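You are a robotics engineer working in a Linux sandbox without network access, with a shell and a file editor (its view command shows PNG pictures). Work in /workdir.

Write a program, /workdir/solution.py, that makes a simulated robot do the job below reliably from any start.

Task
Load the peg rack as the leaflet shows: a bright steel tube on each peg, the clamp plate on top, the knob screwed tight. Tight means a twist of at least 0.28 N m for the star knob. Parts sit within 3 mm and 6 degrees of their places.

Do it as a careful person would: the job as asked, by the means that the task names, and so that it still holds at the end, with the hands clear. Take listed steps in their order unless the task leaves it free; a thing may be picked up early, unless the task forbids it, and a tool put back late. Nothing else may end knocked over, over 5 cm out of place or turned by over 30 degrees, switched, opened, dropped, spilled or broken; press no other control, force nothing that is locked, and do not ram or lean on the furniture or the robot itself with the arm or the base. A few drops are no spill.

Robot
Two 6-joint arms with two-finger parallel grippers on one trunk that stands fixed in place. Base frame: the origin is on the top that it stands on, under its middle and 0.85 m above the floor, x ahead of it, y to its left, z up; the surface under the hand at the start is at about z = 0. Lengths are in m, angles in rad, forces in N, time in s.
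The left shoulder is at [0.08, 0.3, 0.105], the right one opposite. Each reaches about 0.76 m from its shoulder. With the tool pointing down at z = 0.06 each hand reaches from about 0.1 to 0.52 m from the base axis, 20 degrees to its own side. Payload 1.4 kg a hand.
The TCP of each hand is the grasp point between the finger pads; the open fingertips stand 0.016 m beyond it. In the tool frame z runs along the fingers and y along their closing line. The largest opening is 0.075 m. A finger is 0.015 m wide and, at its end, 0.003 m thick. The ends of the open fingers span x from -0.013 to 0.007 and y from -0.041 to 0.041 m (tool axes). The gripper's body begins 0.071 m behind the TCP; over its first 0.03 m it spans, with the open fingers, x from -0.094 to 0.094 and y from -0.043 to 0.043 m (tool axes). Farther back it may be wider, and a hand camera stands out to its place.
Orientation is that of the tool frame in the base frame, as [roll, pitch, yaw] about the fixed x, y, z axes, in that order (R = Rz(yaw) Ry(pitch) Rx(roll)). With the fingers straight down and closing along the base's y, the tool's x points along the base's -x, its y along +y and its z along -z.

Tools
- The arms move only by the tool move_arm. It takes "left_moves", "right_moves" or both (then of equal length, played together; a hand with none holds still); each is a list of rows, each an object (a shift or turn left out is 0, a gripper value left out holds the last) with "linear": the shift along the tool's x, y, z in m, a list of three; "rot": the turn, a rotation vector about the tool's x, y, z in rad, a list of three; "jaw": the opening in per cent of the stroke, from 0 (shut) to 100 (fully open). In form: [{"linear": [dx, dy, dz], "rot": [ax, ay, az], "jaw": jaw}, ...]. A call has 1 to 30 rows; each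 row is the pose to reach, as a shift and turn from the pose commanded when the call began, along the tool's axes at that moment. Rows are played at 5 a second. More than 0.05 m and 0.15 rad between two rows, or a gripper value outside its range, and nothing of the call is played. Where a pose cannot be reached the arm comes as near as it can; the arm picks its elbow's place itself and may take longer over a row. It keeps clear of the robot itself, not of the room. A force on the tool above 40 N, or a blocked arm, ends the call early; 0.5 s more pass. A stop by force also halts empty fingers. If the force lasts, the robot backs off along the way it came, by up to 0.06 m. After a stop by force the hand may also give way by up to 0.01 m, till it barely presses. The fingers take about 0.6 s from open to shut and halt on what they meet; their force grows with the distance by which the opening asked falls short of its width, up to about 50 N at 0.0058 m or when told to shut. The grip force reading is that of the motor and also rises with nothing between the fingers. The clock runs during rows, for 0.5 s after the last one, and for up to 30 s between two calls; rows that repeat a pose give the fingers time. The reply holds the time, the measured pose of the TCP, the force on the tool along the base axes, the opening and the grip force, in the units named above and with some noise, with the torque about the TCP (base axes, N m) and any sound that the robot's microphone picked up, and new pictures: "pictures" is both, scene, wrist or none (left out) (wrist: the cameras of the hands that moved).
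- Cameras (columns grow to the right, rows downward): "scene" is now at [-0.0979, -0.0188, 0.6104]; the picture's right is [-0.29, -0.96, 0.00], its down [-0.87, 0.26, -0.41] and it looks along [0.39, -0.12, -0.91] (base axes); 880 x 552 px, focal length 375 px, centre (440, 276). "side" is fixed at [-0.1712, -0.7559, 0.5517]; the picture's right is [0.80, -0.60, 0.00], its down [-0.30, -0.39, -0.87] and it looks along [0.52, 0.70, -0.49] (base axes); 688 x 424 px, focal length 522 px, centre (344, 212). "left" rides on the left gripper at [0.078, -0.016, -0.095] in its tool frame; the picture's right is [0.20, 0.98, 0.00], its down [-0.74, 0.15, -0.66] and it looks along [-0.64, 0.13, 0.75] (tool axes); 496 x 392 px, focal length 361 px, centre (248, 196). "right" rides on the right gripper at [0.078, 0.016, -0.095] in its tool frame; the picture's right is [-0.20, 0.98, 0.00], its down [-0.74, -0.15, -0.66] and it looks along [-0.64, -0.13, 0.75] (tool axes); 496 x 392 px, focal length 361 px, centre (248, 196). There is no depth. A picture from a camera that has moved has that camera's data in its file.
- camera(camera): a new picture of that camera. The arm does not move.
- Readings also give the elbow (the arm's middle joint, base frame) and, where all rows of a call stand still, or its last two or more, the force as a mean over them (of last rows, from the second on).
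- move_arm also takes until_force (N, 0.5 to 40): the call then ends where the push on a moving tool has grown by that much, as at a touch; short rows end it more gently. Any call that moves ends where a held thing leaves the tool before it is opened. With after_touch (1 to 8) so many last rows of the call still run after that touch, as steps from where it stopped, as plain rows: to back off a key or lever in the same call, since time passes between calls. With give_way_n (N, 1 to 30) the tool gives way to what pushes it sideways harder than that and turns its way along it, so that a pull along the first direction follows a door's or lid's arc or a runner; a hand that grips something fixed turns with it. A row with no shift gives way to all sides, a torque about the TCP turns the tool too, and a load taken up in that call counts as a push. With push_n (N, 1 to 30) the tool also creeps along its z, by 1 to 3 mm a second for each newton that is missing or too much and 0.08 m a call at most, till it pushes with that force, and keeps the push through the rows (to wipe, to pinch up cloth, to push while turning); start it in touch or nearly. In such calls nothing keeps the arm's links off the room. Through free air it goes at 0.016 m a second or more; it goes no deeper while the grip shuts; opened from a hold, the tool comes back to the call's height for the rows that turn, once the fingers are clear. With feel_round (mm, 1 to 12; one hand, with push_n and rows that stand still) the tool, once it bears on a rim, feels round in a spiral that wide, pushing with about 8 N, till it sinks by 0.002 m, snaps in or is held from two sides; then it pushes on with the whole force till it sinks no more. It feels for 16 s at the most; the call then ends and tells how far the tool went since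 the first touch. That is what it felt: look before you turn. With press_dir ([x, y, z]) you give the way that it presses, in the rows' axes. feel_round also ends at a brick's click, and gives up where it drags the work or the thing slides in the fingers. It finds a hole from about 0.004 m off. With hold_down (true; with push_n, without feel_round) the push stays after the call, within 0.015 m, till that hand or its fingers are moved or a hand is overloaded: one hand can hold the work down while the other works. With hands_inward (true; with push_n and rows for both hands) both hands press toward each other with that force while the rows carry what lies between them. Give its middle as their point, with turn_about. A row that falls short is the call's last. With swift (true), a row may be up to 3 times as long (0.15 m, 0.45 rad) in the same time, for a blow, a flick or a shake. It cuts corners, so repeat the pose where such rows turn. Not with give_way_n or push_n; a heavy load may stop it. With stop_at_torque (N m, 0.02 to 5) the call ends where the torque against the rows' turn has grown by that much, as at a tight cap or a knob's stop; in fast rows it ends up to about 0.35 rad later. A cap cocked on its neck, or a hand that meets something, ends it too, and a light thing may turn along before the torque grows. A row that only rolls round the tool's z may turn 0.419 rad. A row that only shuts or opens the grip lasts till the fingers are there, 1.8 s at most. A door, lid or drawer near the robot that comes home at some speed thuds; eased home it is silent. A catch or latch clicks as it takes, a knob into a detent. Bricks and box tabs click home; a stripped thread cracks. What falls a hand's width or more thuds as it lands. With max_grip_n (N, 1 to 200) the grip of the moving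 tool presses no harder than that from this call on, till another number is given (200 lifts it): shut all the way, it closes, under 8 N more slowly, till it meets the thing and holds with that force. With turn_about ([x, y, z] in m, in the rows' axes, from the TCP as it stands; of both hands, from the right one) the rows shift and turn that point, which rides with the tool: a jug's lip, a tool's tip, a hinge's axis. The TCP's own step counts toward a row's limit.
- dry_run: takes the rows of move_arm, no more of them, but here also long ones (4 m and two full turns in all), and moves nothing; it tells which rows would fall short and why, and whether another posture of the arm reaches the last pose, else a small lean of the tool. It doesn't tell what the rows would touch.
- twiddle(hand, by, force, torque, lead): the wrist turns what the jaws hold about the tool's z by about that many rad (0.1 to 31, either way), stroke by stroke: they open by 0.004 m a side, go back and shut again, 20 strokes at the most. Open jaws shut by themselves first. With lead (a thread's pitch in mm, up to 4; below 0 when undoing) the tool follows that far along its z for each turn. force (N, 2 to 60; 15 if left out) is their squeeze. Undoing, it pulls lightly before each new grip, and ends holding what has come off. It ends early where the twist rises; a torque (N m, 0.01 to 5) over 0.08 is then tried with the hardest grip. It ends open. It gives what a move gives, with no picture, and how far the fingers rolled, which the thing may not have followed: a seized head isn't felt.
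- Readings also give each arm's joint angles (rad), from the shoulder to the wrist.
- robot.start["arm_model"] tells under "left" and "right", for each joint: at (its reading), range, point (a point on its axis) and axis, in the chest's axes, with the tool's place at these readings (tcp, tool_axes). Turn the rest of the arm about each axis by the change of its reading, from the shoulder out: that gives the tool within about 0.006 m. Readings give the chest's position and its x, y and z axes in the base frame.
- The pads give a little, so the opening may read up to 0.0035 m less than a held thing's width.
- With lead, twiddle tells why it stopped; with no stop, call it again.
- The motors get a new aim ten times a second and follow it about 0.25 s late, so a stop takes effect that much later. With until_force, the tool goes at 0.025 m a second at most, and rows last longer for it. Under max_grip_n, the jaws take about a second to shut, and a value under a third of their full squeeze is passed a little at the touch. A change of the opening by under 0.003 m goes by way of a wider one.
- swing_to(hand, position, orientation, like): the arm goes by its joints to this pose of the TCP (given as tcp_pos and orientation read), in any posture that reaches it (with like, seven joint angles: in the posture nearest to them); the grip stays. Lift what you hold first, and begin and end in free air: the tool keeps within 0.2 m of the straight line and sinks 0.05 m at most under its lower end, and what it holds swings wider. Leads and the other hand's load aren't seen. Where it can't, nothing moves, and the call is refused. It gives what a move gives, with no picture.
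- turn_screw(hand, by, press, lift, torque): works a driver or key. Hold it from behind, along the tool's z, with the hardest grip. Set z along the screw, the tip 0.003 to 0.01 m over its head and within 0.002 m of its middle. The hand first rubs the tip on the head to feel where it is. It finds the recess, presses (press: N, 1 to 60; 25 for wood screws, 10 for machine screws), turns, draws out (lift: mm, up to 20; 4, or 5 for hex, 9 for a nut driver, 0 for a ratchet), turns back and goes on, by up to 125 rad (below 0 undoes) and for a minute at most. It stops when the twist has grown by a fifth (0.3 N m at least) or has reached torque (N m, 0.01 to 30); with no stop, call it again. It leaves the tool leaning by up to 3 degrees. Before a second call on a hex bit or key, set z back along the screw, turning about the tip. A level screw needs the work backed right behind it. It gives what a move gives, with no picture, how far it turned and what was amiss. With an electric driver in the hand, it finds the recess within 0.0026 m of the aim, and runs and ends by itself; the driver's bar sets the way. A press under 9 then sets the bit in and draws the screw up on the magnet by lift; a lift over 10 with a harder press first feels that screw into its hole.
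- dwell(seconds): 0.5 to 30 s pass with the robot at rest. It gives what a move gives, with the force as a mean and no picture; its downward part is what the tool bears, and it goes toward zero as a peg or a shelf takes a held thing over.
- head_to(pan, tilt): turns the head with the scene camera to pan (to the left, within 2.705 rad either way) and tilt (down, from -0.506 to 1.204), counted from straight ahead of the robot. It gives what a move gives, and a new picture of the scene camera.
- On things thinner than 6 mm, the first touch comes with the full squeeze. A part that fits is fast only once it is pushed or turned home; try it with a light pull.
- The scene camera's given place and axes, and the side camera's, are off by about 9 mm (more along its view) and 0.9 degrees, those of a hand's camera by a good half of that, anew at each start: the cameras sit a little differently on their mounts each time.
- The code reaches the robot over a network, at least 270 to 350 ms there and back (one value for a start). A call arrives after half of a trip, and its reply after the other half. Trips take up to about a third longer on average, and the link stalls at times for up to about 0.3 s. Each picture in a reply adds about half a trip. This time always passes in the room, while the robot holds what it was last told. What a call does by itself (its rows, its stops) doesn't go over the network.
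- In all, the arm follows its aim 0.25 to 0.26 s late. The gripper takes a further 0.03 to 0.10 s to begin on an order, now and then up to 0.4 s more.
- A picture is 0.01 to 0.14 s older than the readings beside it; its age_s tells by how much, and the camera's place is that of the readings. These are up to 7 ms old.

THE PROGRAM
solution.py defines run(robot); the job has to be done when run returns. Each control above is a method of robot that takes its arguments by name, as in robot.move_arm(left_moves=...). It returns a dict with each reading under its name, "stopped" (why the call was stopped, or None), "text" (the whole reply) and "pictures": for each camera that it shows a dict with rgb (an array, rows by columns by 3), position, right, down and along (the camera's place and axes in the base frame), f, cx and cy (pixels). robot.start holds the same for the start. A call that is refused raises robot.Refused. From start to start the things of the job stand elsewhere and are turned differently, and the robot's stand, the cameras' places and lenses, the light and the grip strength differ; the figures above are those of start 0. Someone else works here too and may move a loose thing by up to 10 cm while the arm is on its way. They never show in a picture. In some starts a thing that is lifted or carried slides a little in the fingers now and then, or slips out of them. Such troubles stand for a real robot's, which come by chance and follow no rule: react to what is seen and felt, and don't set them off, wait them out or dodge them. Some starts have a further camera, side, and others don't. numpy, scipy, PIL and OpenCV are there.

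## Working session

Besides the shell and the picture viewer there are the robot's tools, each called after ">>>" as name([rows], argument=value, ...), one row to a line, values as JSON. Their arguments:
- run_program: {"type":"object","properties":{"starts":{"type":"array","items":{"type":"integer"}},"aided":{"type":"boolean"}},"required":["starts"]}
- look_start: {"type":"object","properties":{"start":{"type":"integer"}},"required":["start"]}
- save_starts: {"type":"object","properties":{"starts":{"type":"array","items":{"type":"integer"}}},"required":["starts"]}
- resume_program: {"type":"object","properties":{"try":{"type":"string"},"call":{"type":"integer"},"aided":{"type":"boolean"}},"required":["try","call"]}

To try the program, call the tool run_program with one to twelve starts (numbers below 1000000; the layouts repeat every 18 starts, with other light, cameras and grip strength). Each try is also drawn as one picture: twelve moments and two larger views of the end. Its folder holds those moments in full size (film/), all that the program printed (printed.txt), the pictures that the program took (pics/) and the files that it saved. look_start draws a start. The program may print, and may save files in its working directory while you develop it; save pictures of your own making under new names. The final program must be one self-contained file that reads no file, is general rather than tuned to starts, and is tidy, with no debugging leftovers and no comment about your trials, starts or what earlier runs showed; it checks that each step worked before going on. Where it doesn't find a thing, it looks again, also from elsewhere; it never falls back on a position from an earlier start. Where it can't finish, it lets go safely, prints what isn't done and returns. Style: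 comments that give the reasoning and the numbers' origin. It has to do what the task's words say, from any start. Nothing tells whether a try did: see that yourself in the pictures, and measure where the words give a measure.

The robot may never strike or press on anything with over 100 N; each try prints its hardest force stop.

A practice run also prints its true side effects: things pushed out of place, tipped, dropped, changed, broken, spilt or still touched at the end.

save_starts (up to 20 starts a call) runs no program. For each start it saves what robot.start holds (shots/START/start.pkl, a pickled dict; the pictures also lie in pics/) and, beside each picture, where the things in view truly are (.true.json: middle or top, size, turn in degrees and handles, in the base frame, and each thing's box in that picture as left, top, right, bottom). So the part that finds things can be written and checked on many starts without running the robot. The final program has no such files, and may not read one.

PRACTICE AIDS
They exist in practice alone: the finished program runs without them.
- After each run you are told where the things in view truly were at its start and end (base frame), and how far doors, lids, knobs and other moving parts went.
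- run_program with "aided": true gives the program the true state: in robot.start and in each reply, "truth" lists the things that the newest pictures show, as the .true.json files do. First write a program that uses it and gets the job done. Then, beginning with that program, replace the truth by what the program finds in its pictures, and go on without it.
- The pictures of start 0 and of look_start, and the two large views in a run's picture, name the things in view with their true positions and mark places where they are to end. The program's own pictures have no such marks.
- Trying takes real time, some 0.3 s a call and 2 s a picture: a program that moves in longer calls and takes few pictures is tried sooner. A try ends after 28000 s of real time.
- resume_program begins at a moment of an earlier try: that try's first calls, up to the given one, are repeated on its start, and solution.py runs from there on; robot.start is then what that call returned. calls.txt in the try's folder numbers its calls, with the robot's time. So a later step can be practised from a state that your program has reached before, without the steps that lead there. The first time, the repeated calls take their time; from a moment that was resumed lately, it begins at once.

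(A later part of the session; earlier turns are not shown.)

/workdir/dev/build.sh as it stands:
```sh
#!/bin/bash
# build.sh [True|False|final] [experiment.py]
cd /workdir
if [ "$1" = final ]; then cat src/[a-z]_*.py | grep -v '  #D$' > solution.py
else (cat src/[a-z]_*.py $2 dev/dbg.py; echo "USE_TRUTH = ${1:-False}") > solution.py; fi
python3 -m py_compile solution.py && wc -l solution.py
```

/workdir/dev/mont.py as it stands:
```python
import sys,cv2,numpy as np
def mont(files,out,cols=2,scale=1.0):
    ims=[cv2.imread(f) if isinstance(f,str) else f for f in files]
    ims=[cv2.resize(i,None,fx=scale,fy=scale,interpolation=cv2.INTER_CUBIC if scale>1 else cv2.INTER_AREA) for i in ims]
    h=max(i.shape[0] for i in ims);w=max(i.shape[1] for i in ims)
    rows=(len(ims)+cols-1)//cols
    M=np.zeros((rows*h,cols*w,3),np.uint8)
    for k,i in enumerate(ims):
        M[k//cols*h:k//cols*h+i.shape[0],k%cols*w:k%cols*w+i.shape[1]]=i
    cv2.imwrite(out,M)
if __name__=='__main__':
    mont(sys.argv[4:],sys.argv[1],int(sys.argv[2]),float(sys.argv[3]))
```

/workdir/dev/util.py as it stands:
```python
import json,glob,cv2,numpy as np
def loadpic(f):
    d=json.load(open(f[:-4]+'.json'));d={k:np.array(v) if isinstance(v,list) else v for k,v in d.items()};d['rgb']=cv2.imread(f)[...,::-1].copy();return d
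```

```bash
cd /workdir; ls runs | tail -12; for d in runs/020_start0 runs/020_start1 runs/020_start3; do ls $d | grep again | tr '\n' ' '; echo; done; dev/S runs/020_start{0,1,2,3}; cat dev/t1.py dev/crops.py
```

```text
017_start12
018_start12
019_start12
019_start5
019_start6
020_start0
020_start1
020_start12
020_start2
020_start3
020_start6
021_start3
d015_again.jpg d016_again.jpg d040_again.jpg d042_again.jpg d060_again.jpg d062_again.jpg d080_again.jpg d081_again.jpg d101_again.jpg d102_again.jpg d124_again.jpg d129_again.jpg d134_again.jpg d135_again.jpg d140_again.jpg d145_again.jpg d150_again.jpg d155_again.jpg d160_again.jpg 
d014_again.jpg d016_again.jpg d037_again.jpg d038_again.jpg d069_again.jpg d070_again.jpg d093_again.jpg d095_again.jpg d117_again.jpg d118_again.jpg d150_again.jpg d158_again.jpg d167_again.jpg d176_again.jpg d185_again.jpg d194_again.jpg d203_again.jpg d212_again.jpg 
d017_again.jpg d019_again.jpg d036_again.jpg d038_again.jpg d062_again.jpg d064_again.jpg d081_again.jpg d082_again.jpg d101_again.jpg d112_again.jpg d123_again.jpg d132_again.jpg d145_again.jpg d154_again.jpg 
== runs/020_start0  
== runs/020_start1  
== runs/020_start2  
== runs/020_start3  
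import sys,json,time,glob,pickle
sys.path.insert(0,'/workdir/dev')
from util import loadpic
from mont import mont
exec(''.join(open(f).read() for f in sorted(glob.glob('/workdir/src/[a-d]_*.py'))))
np.set_printoptions(precision=3,suppress=True,linewidth=170)
RK=[(.275,-.03),(.275,-.13),(.225,-.13),(.275,-.03),(.275,-.08),(.275,-.03),(.275,.17),(.225,.02),(.275,-.03),(.275,-.43),(.275,-.43),(.275,-.03),(.275,-.13),(.275,-.13),(.225,.07),(.275,-.08),(.275,-.03),(.275,-.03)]
def draw(v,items,k=2):
    im=cv2.resize(np.clip(v.image[...,::-1],0,255).astype(np.uint8),None,fx=k,fy=k,interpolation=cv2.INTER_CUBIC)
    for sh,T,c in items:
        for p in v.edges([sh],[inv(v.pose)@T]).pixels: cv2.circle(im,tuple(((p+.5)*k-.5).round().astype(int).tolist()),1 if k>2 else 0,c,-1)
    return im
if __name__=='__main__':
  for s in range(36):
    v=View(loadpic(f'/workdir/shots/{s}/pics/000_scene.png'));b=Bench();t=time.time();N=b.find_kit(v)
    if N is None: print(s,'no kit');continue
    print(s,((b.rack.place[:2]-RK[s%18])*1000).round(),round(np.degrees(np.arctan2(b.rack.T[1,0],b.rack.T[0,0]))%180-90,1),(change(b.board,b.rack.T)*1000).round(1)[[0,1,5]],(change(np.eye(4),N)*1000).round(),round(time.time()-t,2))
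import sys,json,pickle,cv2,numpy as np
sys.path.insert(0,'/workdir')
from solution import *
L=[];S=[]
for s in range(36):
    p=pickle.load(open(f'shots/{s}/start.pkl','rb'))['pictures']['scene']; v=View(p)
    for t in json.load(open(f'shots/{s}/pics/000_scene.true.json'))['things']:
        if t['name']=='bright tube':
            b=t['box'] if 'box' in t else None
            c=np.array([(b[0]+b[2])/2,(b[1]+b[3])/2]) if b else v.project(np.array([t['centre']]))[0]
            im=cv2.getRectSubPix(np.clip(v.image[...,::-1],0,255).astype(np.uint8),(60,60),tuple(map(float,c)))
            (L if 20<t['tilt']<160 else S).append(cv2.resize(im,None,fx=2.2,fy=2.2,interpolation=cv2.INTER_CUBIC))
print(len(L),len(S))
A=L[:36]+S[::3][:48]
A+= [A[0]*0]*(-len(A)%12)
cv2.imwrite('v/m.png',np.vstack([np.hstack(A[i:i+12]) for i in range(0,len(A),12)]))tail: cannot open 'runs/runs/020_start0/printed.txt' for reading: No such file or directory
grep: runs/runs/020_start0/log.txt: No such file or directory
grep: runs/runs/020_start0/log.txt: No such file or directory
tail: cannot open 'runs/runs/020_start1/printed.txt' for reading: No such file or directory
grep: runs/runs/020_start1/log.txt: No such file or directory
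grep: runs/runs/020_start1/log.txt: No such file or directory
tail: cannot open 'runs/runs/020_start2/printed.txt' for reading: No such file or directory
grep: runs/runs/020_start2/log.txt: No such file or directory
grep: runs/runs/020_start2/log.txt: No such file or directory
tail: cannot open 'runs/runs/020_start3/printed.txt' for reading: No such file or directory
grep: runs/runs/020_start3/log.txt: No such file or directory
grep: runs/runs/020_start3/log.txt: No such file or directory
```

```bash
cd /workdir; dev/S 020_start{0,1,2,3}; rm -f v/m.png; python3 dev/mont.py v/m.png 4 0.45 runs/020_start0/d{124,129,134,140}_again.jpg runs/020_start1/d{150,158,167,176}_again.jpg runs/020_start3/d{101,112,123,132}_again.jpg
```

```text
== 020_start0 Not in place: 1 tube, 1 clamp plate, 1 star knob 163   626 cpu 101
124   448 SETBACK the tube is not where it was seen
129   471 SETBACK the tube cannot be gripped as it lies
135   499 SETBACK the tube cannot be gripped as it lies
140   522 SETBACK the tube is not where it was seen
145   545 SETBACK the tube is not where it was seen
150   568 SETBACK the tube is not where it was seen
155   592 SETBACK the tube is not where it was seen
160   616 SETBACK the tube is not where it was seen
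== 020_start1 Not in place: 1 tube, 1 clamp plate, 1 star knob 217   923 cpu 104
150   588 SETBACK the tube cannot be gripped as it lies
158   628 SETBACK the tube cannot be gripped as it lies
167   676 SETBACK the tube cannot be gripped as it lies
176   721 SETBACK the tube cannot be gripped as it lies
185   768 SETBACK the tube cannot be gripped as it lies
194   815 SETBACK the tube cannot be gripped as it lies
203   859 SETBACK the tube cannot be gripped as it lies
212   902 SETBACK the tube cannot be gripped as it lies
== 020_start2 Not in place: 6 tube, 1 clamp plate, 1 star knob  29    81 cpu 28
  6    19 SETBACK the right hand cannot get a view of the rack
  9    27 SETBACK the right hand cannot get a view of the rack
 12    35 SETBACK the right hand cannot get a view of the rack
 15    43 SETBACK the right hand cannot get a view of the rack
 18    51 SETBACK the right hand cannot get a view of the rack
 21    59 SETBACK the right hand cannot get a view of the rack
 24    67 SETBACK the right hand cannot get a view of the rack
 27    75 SETBACK the right hand cannot get a view of the rack
== 020_start3 Not in place: 2 tube, 1 clamp plate, 1 star knob 168   732 cpu 117
101   396 SETBACK the tube is not where it was seen
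112   460 SETBACK the tube is not where it was seen
123   524 SETBACK the tube is not where it was seen
133   574 SETBACK the left hand is held up
137   587 SETBACK the left arm was stopped: it does not follow its rows
145   630 SETBACK the tube is not where it was seen
159   705 SETBACK the left arm was stopped: it does not follow its rows
163   711 SETBACK the left arm was stopped: it does not follow its rows
```

View /workdir/v/m.png

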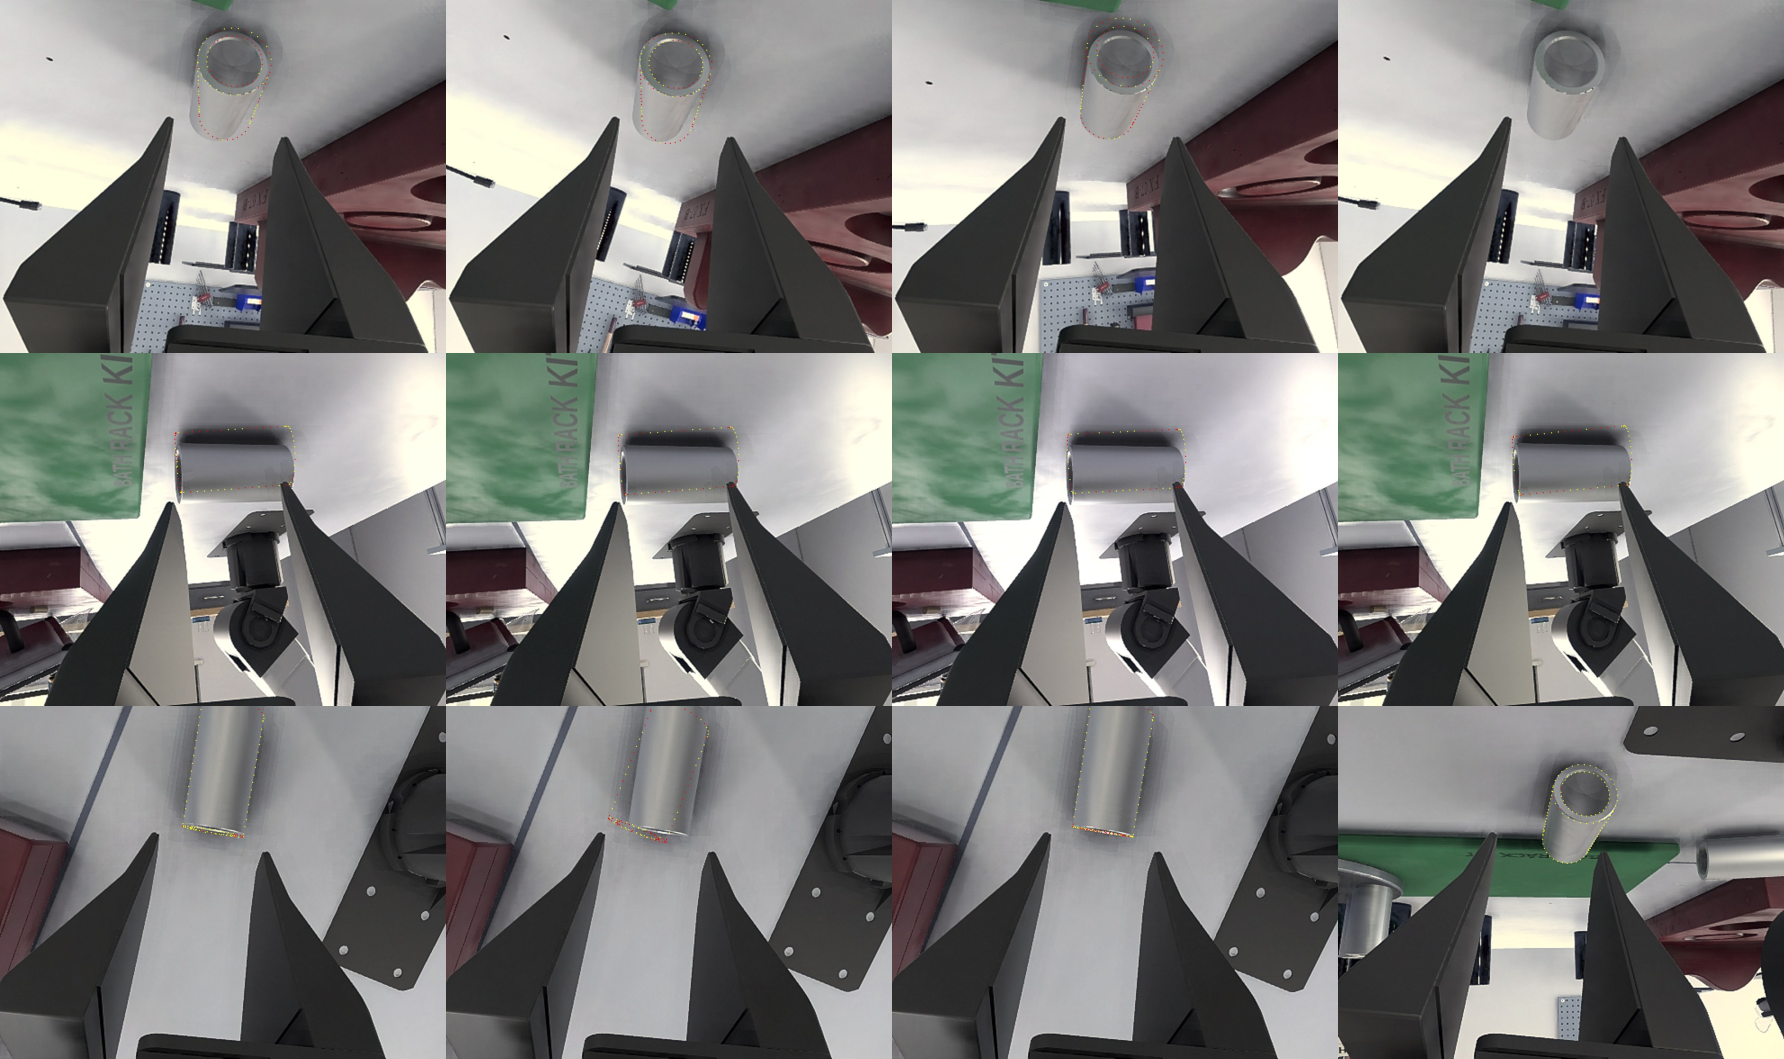

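```bash
cd /workdir; export OMP_NUM_THREADS=1 OPENBLAS_NUM_THREADS=1; cp -r src /tmp/src_bak2; dev/build.sh False; rm -f v/m.png; python3 dev/crops.py
```

```text
1647 solution.py
36 180
```

View /workdir/v/m.png

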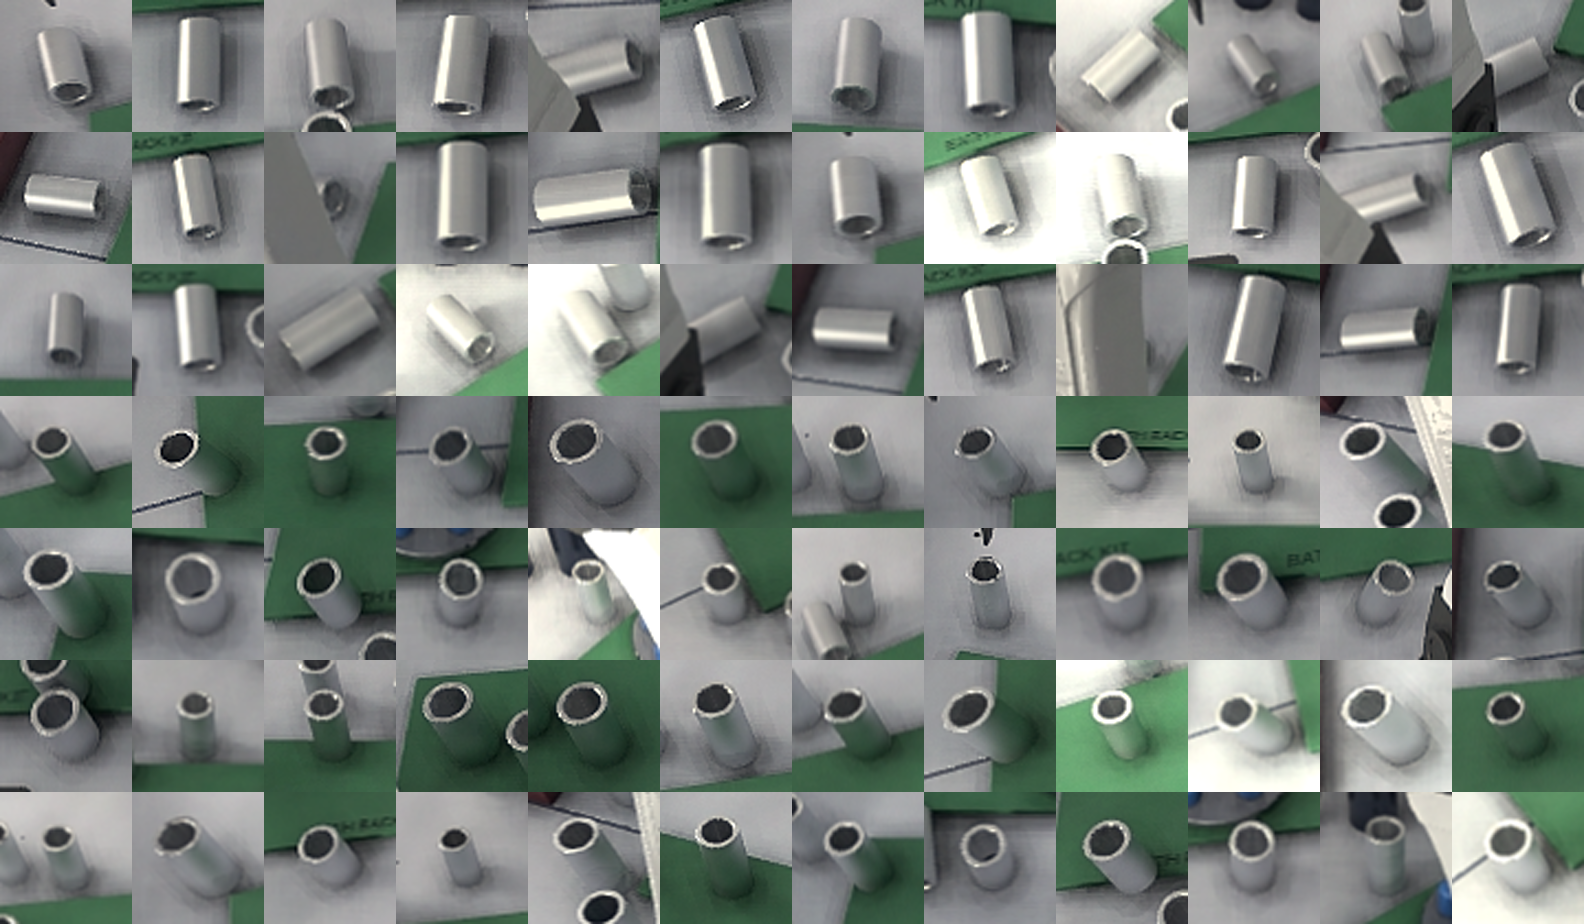

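```bash
cd /workdir; rm -f v/m.png; python3 - <<'E'
import pickle,cv2,sys
sys.path.insert(0,'dev')
from mont import mont
ims=[]
for r in ('020_start0','020_start1','020_start3','020_start6'):
    S=[s for s in pickle.load(open(f'runs/{r}/shots.pkl','rb')) if s['name']=='head']
    ims.append(S[1]['pic']['rgb'][...,::-1].copy())
mont(ims,'v/m.png',2,1.0)
E
```

```text
(no output)
```

View /workdir/v/m.png

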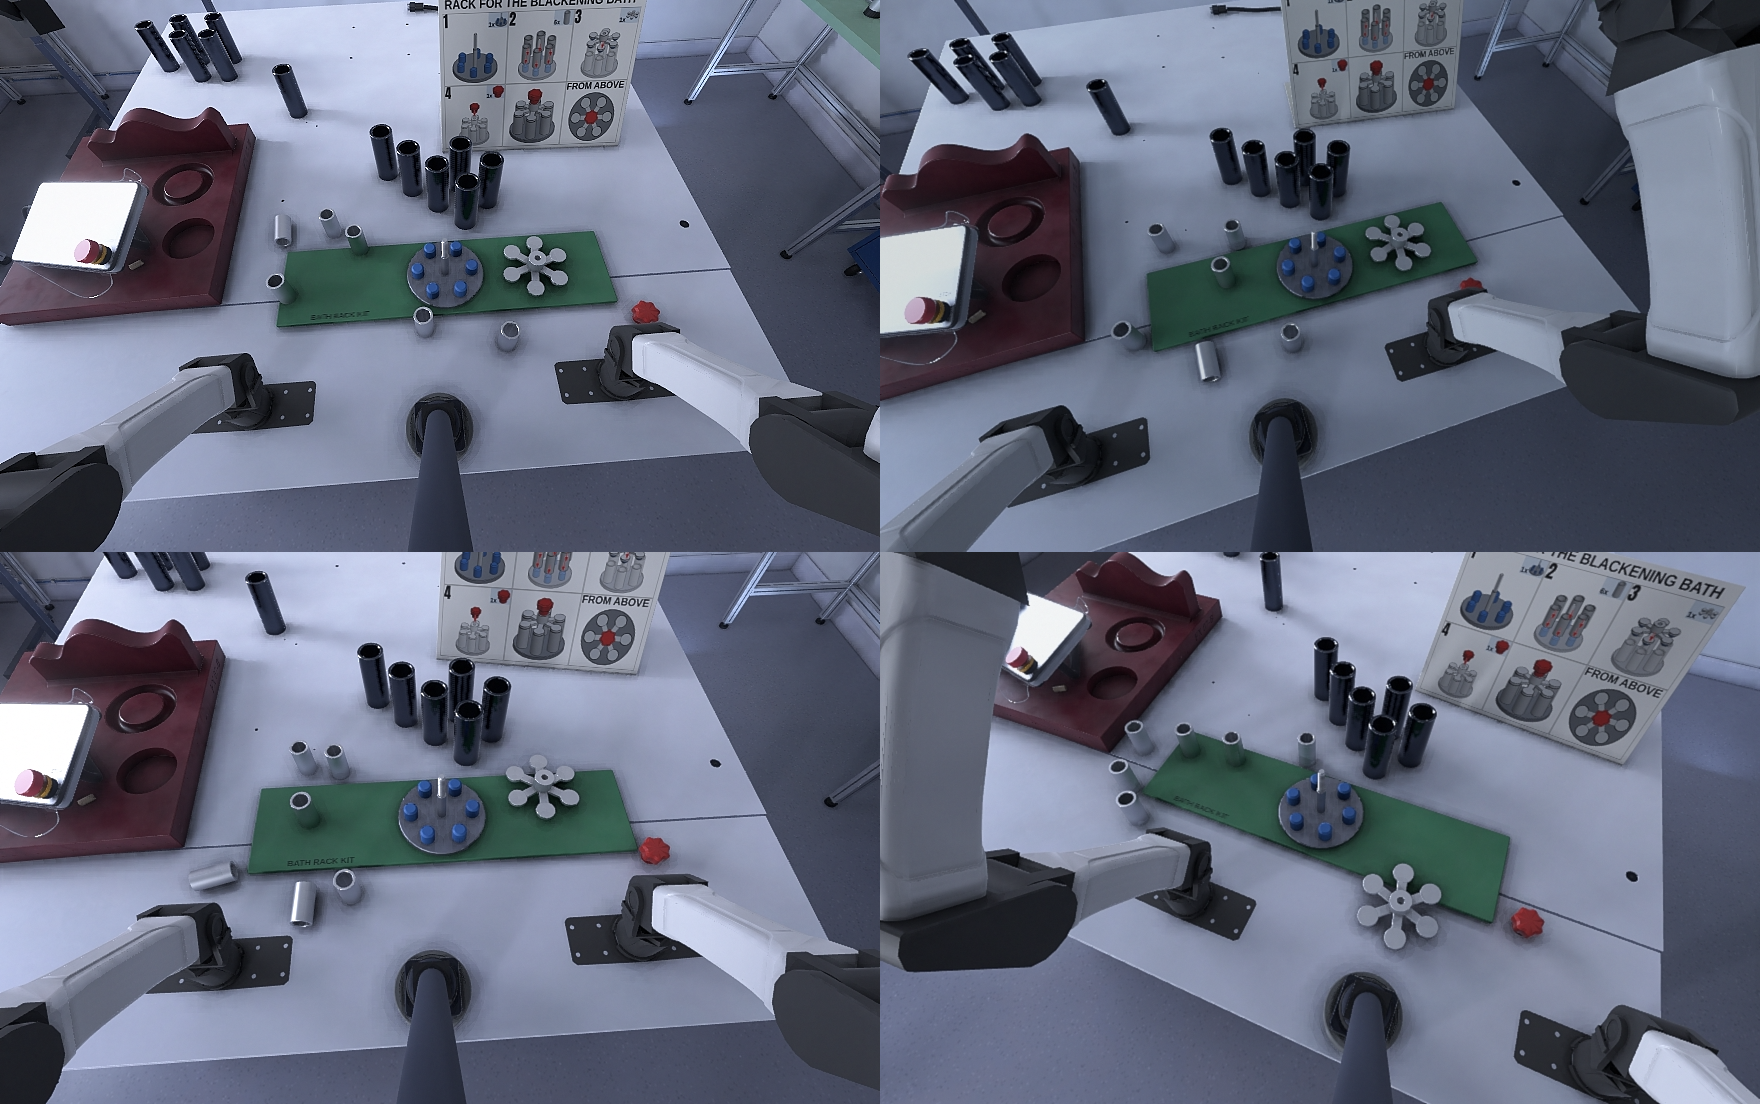

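```bash
cd /workdir; grep -n "REPLY" runs/020_start3/log.txt | cut -c1-420 | head -5; python3 - <<'E'
import pickle
T=pickle.load(open('runs/020_start3/trail.pkl','rb'))
for k in (132,133,136):
    print(k,T[k][0],[x for x in T[k][2] if x!='truth'] if k==132 else ''); print(T[k][2]['text'][:330]); print('..',T[k][2]['text'][-300:])
E
ls runs/020_start12; tail -12 runs/020_start12/printed.txt | cut -c1-400
```

```text
112:132   572 REPLY move_arm None ["left hand out of reach, approached as far as the arm can: row 7 (row 7: the arm would meet the robot's body; short by 0.006 m and 0.017 rad)"]
115:133   574 REPLY move_arm None ["left hand out of reach, approached as far as the arm can: row 5 (row 5: the arm would meet the robot's body; short by 0.006 m and 0.07 rad)"]
129:154   679 REPLY move_arm None ["left hand out of reach, approached as far as the arm can: row 7 (row 7: the arm would meet the robot's body; short by 0.006 m and 0.017 rad)"]
133:158   704 REPLY move_arm None ["left hand out of reach, approached as far as the arm can: row 9 (row 9: the arm would meet the robot's body; short by 0.003 m and 0.052 rad)"]
136:162   710 REPLY move_arm None ["left hand out of reach, approached as far as the arm can: row 2 (row 2: the arm would meet the robot's body; short by 0.004 m and 0.035 rad)"]
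132 move_arm ['stopped', 'text', 'time_s', 'left_tcp_pos', 'left_orientation', 'left_ft_force', 'left_ft_torque', 'left_finger_gap', 'left_gripper_force', 'left_joint angles', 'left_elbow', 'left hand out of reach, approached as far as the arm can', 'right_tcp_pos', 'right_orientation', 'right_ft_force', 'right_ft_torque', 'right_finger_gap', 'right_gripper_force', 'right_joint angles', 'right_elbow', "left joints allow a turn about the tool's z of", 'chest position', 'chest axes', 'head pan, tilt']
time_s: 574.4
left_tcp_pos: [0.0879, 0.1653, 0.0613]
left_orientation: [-3.116, 0.562, -3.103]
left_ft_force: [-1.0, -2.7, 2.5]
left_ft_torque: [0.1, 0.07, -0.05]
left_finger_gap: 0.049
left_gripper_force: 0.1
left_joint angles: [1.751, -0.503, 0.0, 2.463, 1.286, 2.126, 1.81]
left_elbow: [0.0807, 0.4075, 0.3359]
left hand out of
.. nt angles: [-0.003, -0.616, 0.0, 1.517, 0.091, 1.566, -0.009]
right_elbow: [-0.0734, -0.296, 0.3228]
left joints allow a turn about the tool's z of: [1.396, 0.0]
chest position: [-0.0002, -0.0001, 0.1052]
chest axes: [[1.0, 0.0, 0.0], [0.0, 1.0, 0.0], [0.0, 0.0, 1.0]]
head pan, tilt: [-0.068, 1.051]
133 move_arm 
time_s: 576.4
left_tcp_pos: [0.0882, 0.1625, 0.0622]
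left_orientation: [-3.087, 0.562, -3.086]
left_ft_force: [-0.2, -1.8, 2.5]
left_mean force: [-1.62, -2.74, 2.4]
left_ft_torque: [0.07, 0.07, 0.03]
left_finger_gap: 0.0572
left_gripper_force: 0.2
left_joint angles: [1.747, -0.517, 0.0, 2.464, 1.274, 2.129, 1.81]
left_elbow: [0.
.. nt angles: [-0.003, -0.616, 0.0, 1.517, 0.091, 1.566, -0.009]
right_elbow: [-0.0734, -0.296, 0.3228]
left joints allow a turn about the tool's z of: [1.396, 0.0]
chest position: [-0.0002, -0.0001, 0.1052]
chest axes: [[1.0, 0.0, 0.0], [0.0, 1.0, 0.0], [0.0, 0.0, 1.0]]
head pan, tilt: [-0.068, 1.051]
136 swing_to 
time_s: 586.6
left_tcp_pos: [0.3244, 0.1243, 0.4626]
left_orientation: [-1.369, 1.15, -1.762]
left_ft_force: [1.0, 0.1, -0.2]
left_ft_torque: [0.01, -0.08, 0.0]
left_finger_gap: 0.0572
left_gripper_force: 0.0
left_joint angles: [0.705, -0.572, 0.0, 1.719, 0.337, 1.897, 0.386]
left_elbow: [-0.0345, 0.3811, 0.3285]
right_tcp_pos: 
.. 
right_finger_gap: 0.0712
right_gripper_force: 0.1
right_joint angles: [-0.003, -0.616, 0.0, 1.517, 0.091, 1.567, -0.009]
right_elbow: [-0.0706, -0.3015, 0.3201]
chest position: [-0.0002, -0.0001, 0.1052]
chest axes: [[1.0, 0.0, 0.0], [0.0, 1.0, 0.0], [0.0, 0.0, 1.0]]
head pan, tilt: [-0.068, 1.051]
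calls.txt
d008_sight.jpg
d010_sight.jpg
d011_sight.jpg
d014_again.jpg
d015_again.jpg
d020_sight.jpg
d022_sight.jpg
d028_sight.jpg
d033_sight.jpg
d034_sight.jpg
d035_sight.jpg
d037_again.jpg
d038_again.jpg
d045_sight.jpg
d047_sight.jpg
d055_sight.jpg
d061_again.jpg
d063_again.jpg
d068_sight.jpg
d070_sight.jpg
d075_sight.jpg
d080_again.jpg
d082_again.jpg
d088_sight.jpg
d090_sight.jpg
d095_sight.jpg
d101_again.jpg
d102_again.jpg
d108_sight.jpg
d110_sight.jpg
d118_sight.jpg
d124_again.jpg
d126_again.jpg
d132_sight.jpg
d134_sight.jpg
d141_sight.jpg
d146_again.jpg
d147_again.jpg
d152_sight.jpg
d153_sight.jpg
d160_sight.jpg
d164_again.jpg
d165_again.jpg
d170_sight.jpg
d171_sight.jpg
d177_sight.jpg
d178_sight.jpg
d182_sight.jpg
d183_sight.jpg
d199_sight.jpg
d217_sight.jpg
d235_sight.jpg
d253_sight.jpg
d271_sight.jpg
d289_sight.jpg
d307_sight.jpg
d325_sight.jpg
d343_sight.jpg
d351_sight.jpg
d359_sight.jpg
d360_sight.jpg
d365_sight.jpg
film
film.png
log.txt
pics
printed.txt
shots.pkl
solution.py
trail.pkl
Setback: the star knob is not seen where it should be
The rack is loaded and the knob is tight.
```

>>> save_starts(starts=[36,37,38,39,40,41,42,43,44,45,46,47,48,49,50,51,52,53])

```text
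shots/36: start.pkl, pics/000_scene.true.json, pics/000_right.true.json, pics/000_left.true.json, pics/000_side.true.json
shots/37: start.pkl, pics/000_scene.true.json, pics/000_right.true.json, pics/000_left.true.json, pics/000_side.true.json
shots/38: start.pkl, pics/000_scene.true.json, pics/000_right.true.json, pics/000_left.true.json, pics/000_side.true.json
shots/39: start.pkl, pics/000_scene.true.json, pics/000_right.true.json, pics/000_left.true.json, pics/000_side.true.json
shots/40: start.pkl, pics/000_scene.true.json, pics/000_right.true.json, pics/000_left.true.json, pics/000_side.true.json
shots/41: start.pkl, pics/000_scene.true.json, pics/000_right.true.json, pics/000_left.true.json, pics/000_side.true.json
shots/42: start.pkl, pics/000_scene.true.json, pics/000_right.true.json, pics/000_left.true.json, pics/000_side.true.json
shots/43: start.pkl, pics/000_scene.true.json, pics/000_right.true.json, pics/000_left.true.json, pics/000_side.true.json
shots/44: start.pkl, pics/000_scene.true.json, pics/000_right.true.json, pics/000_left.true.json, pics/000_side.true.json
shots/45: start.pkl, pics/000_scene.true.json, pics/000_right.true.json, pics/000_left.true.json, pics/000_side.true.json
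shots/46: start.pkl, pics/000_scene.true.json, pics/000_right.true.json, pics/000_left.true.json, pics/000_side.true.json
shots/47: start.pkl, pics/000_scene.true.json, pics/000_right.true.json, pics/000_left.true.json, pics/000_side.true.json
shots/48: start.pkl, pics/000_scene.true.json, pics/000_right.true.json, pics/000_left.true.json, pics/000_side.true.json
shots/49: start.pkl, pics/000_scene.true.json, pics/000_right.true.json, pics/000_left.true.json, pics/000_side.true.json
shots/50: start.pkl, pics/000_scene.true.json, pics/000_right.true.json, pics/000_left.true.json, pics/000_side.true.json
shots/51: start.pkl, pics/000_scene.true.json, pics/000_right.true.json, pics/000_left.true.json, pics/000_side.true.json
shots/52: start.pkl, pics/000_scene.true.json, pics/000_right.true.json, pics/000_left.true.json, pics/000_side.true.json
shots/53: start.pkl, pics/000_scene.true.json, pics/000_right.true.json, pics/000_left.true.json, pics/000_side.true.json
```

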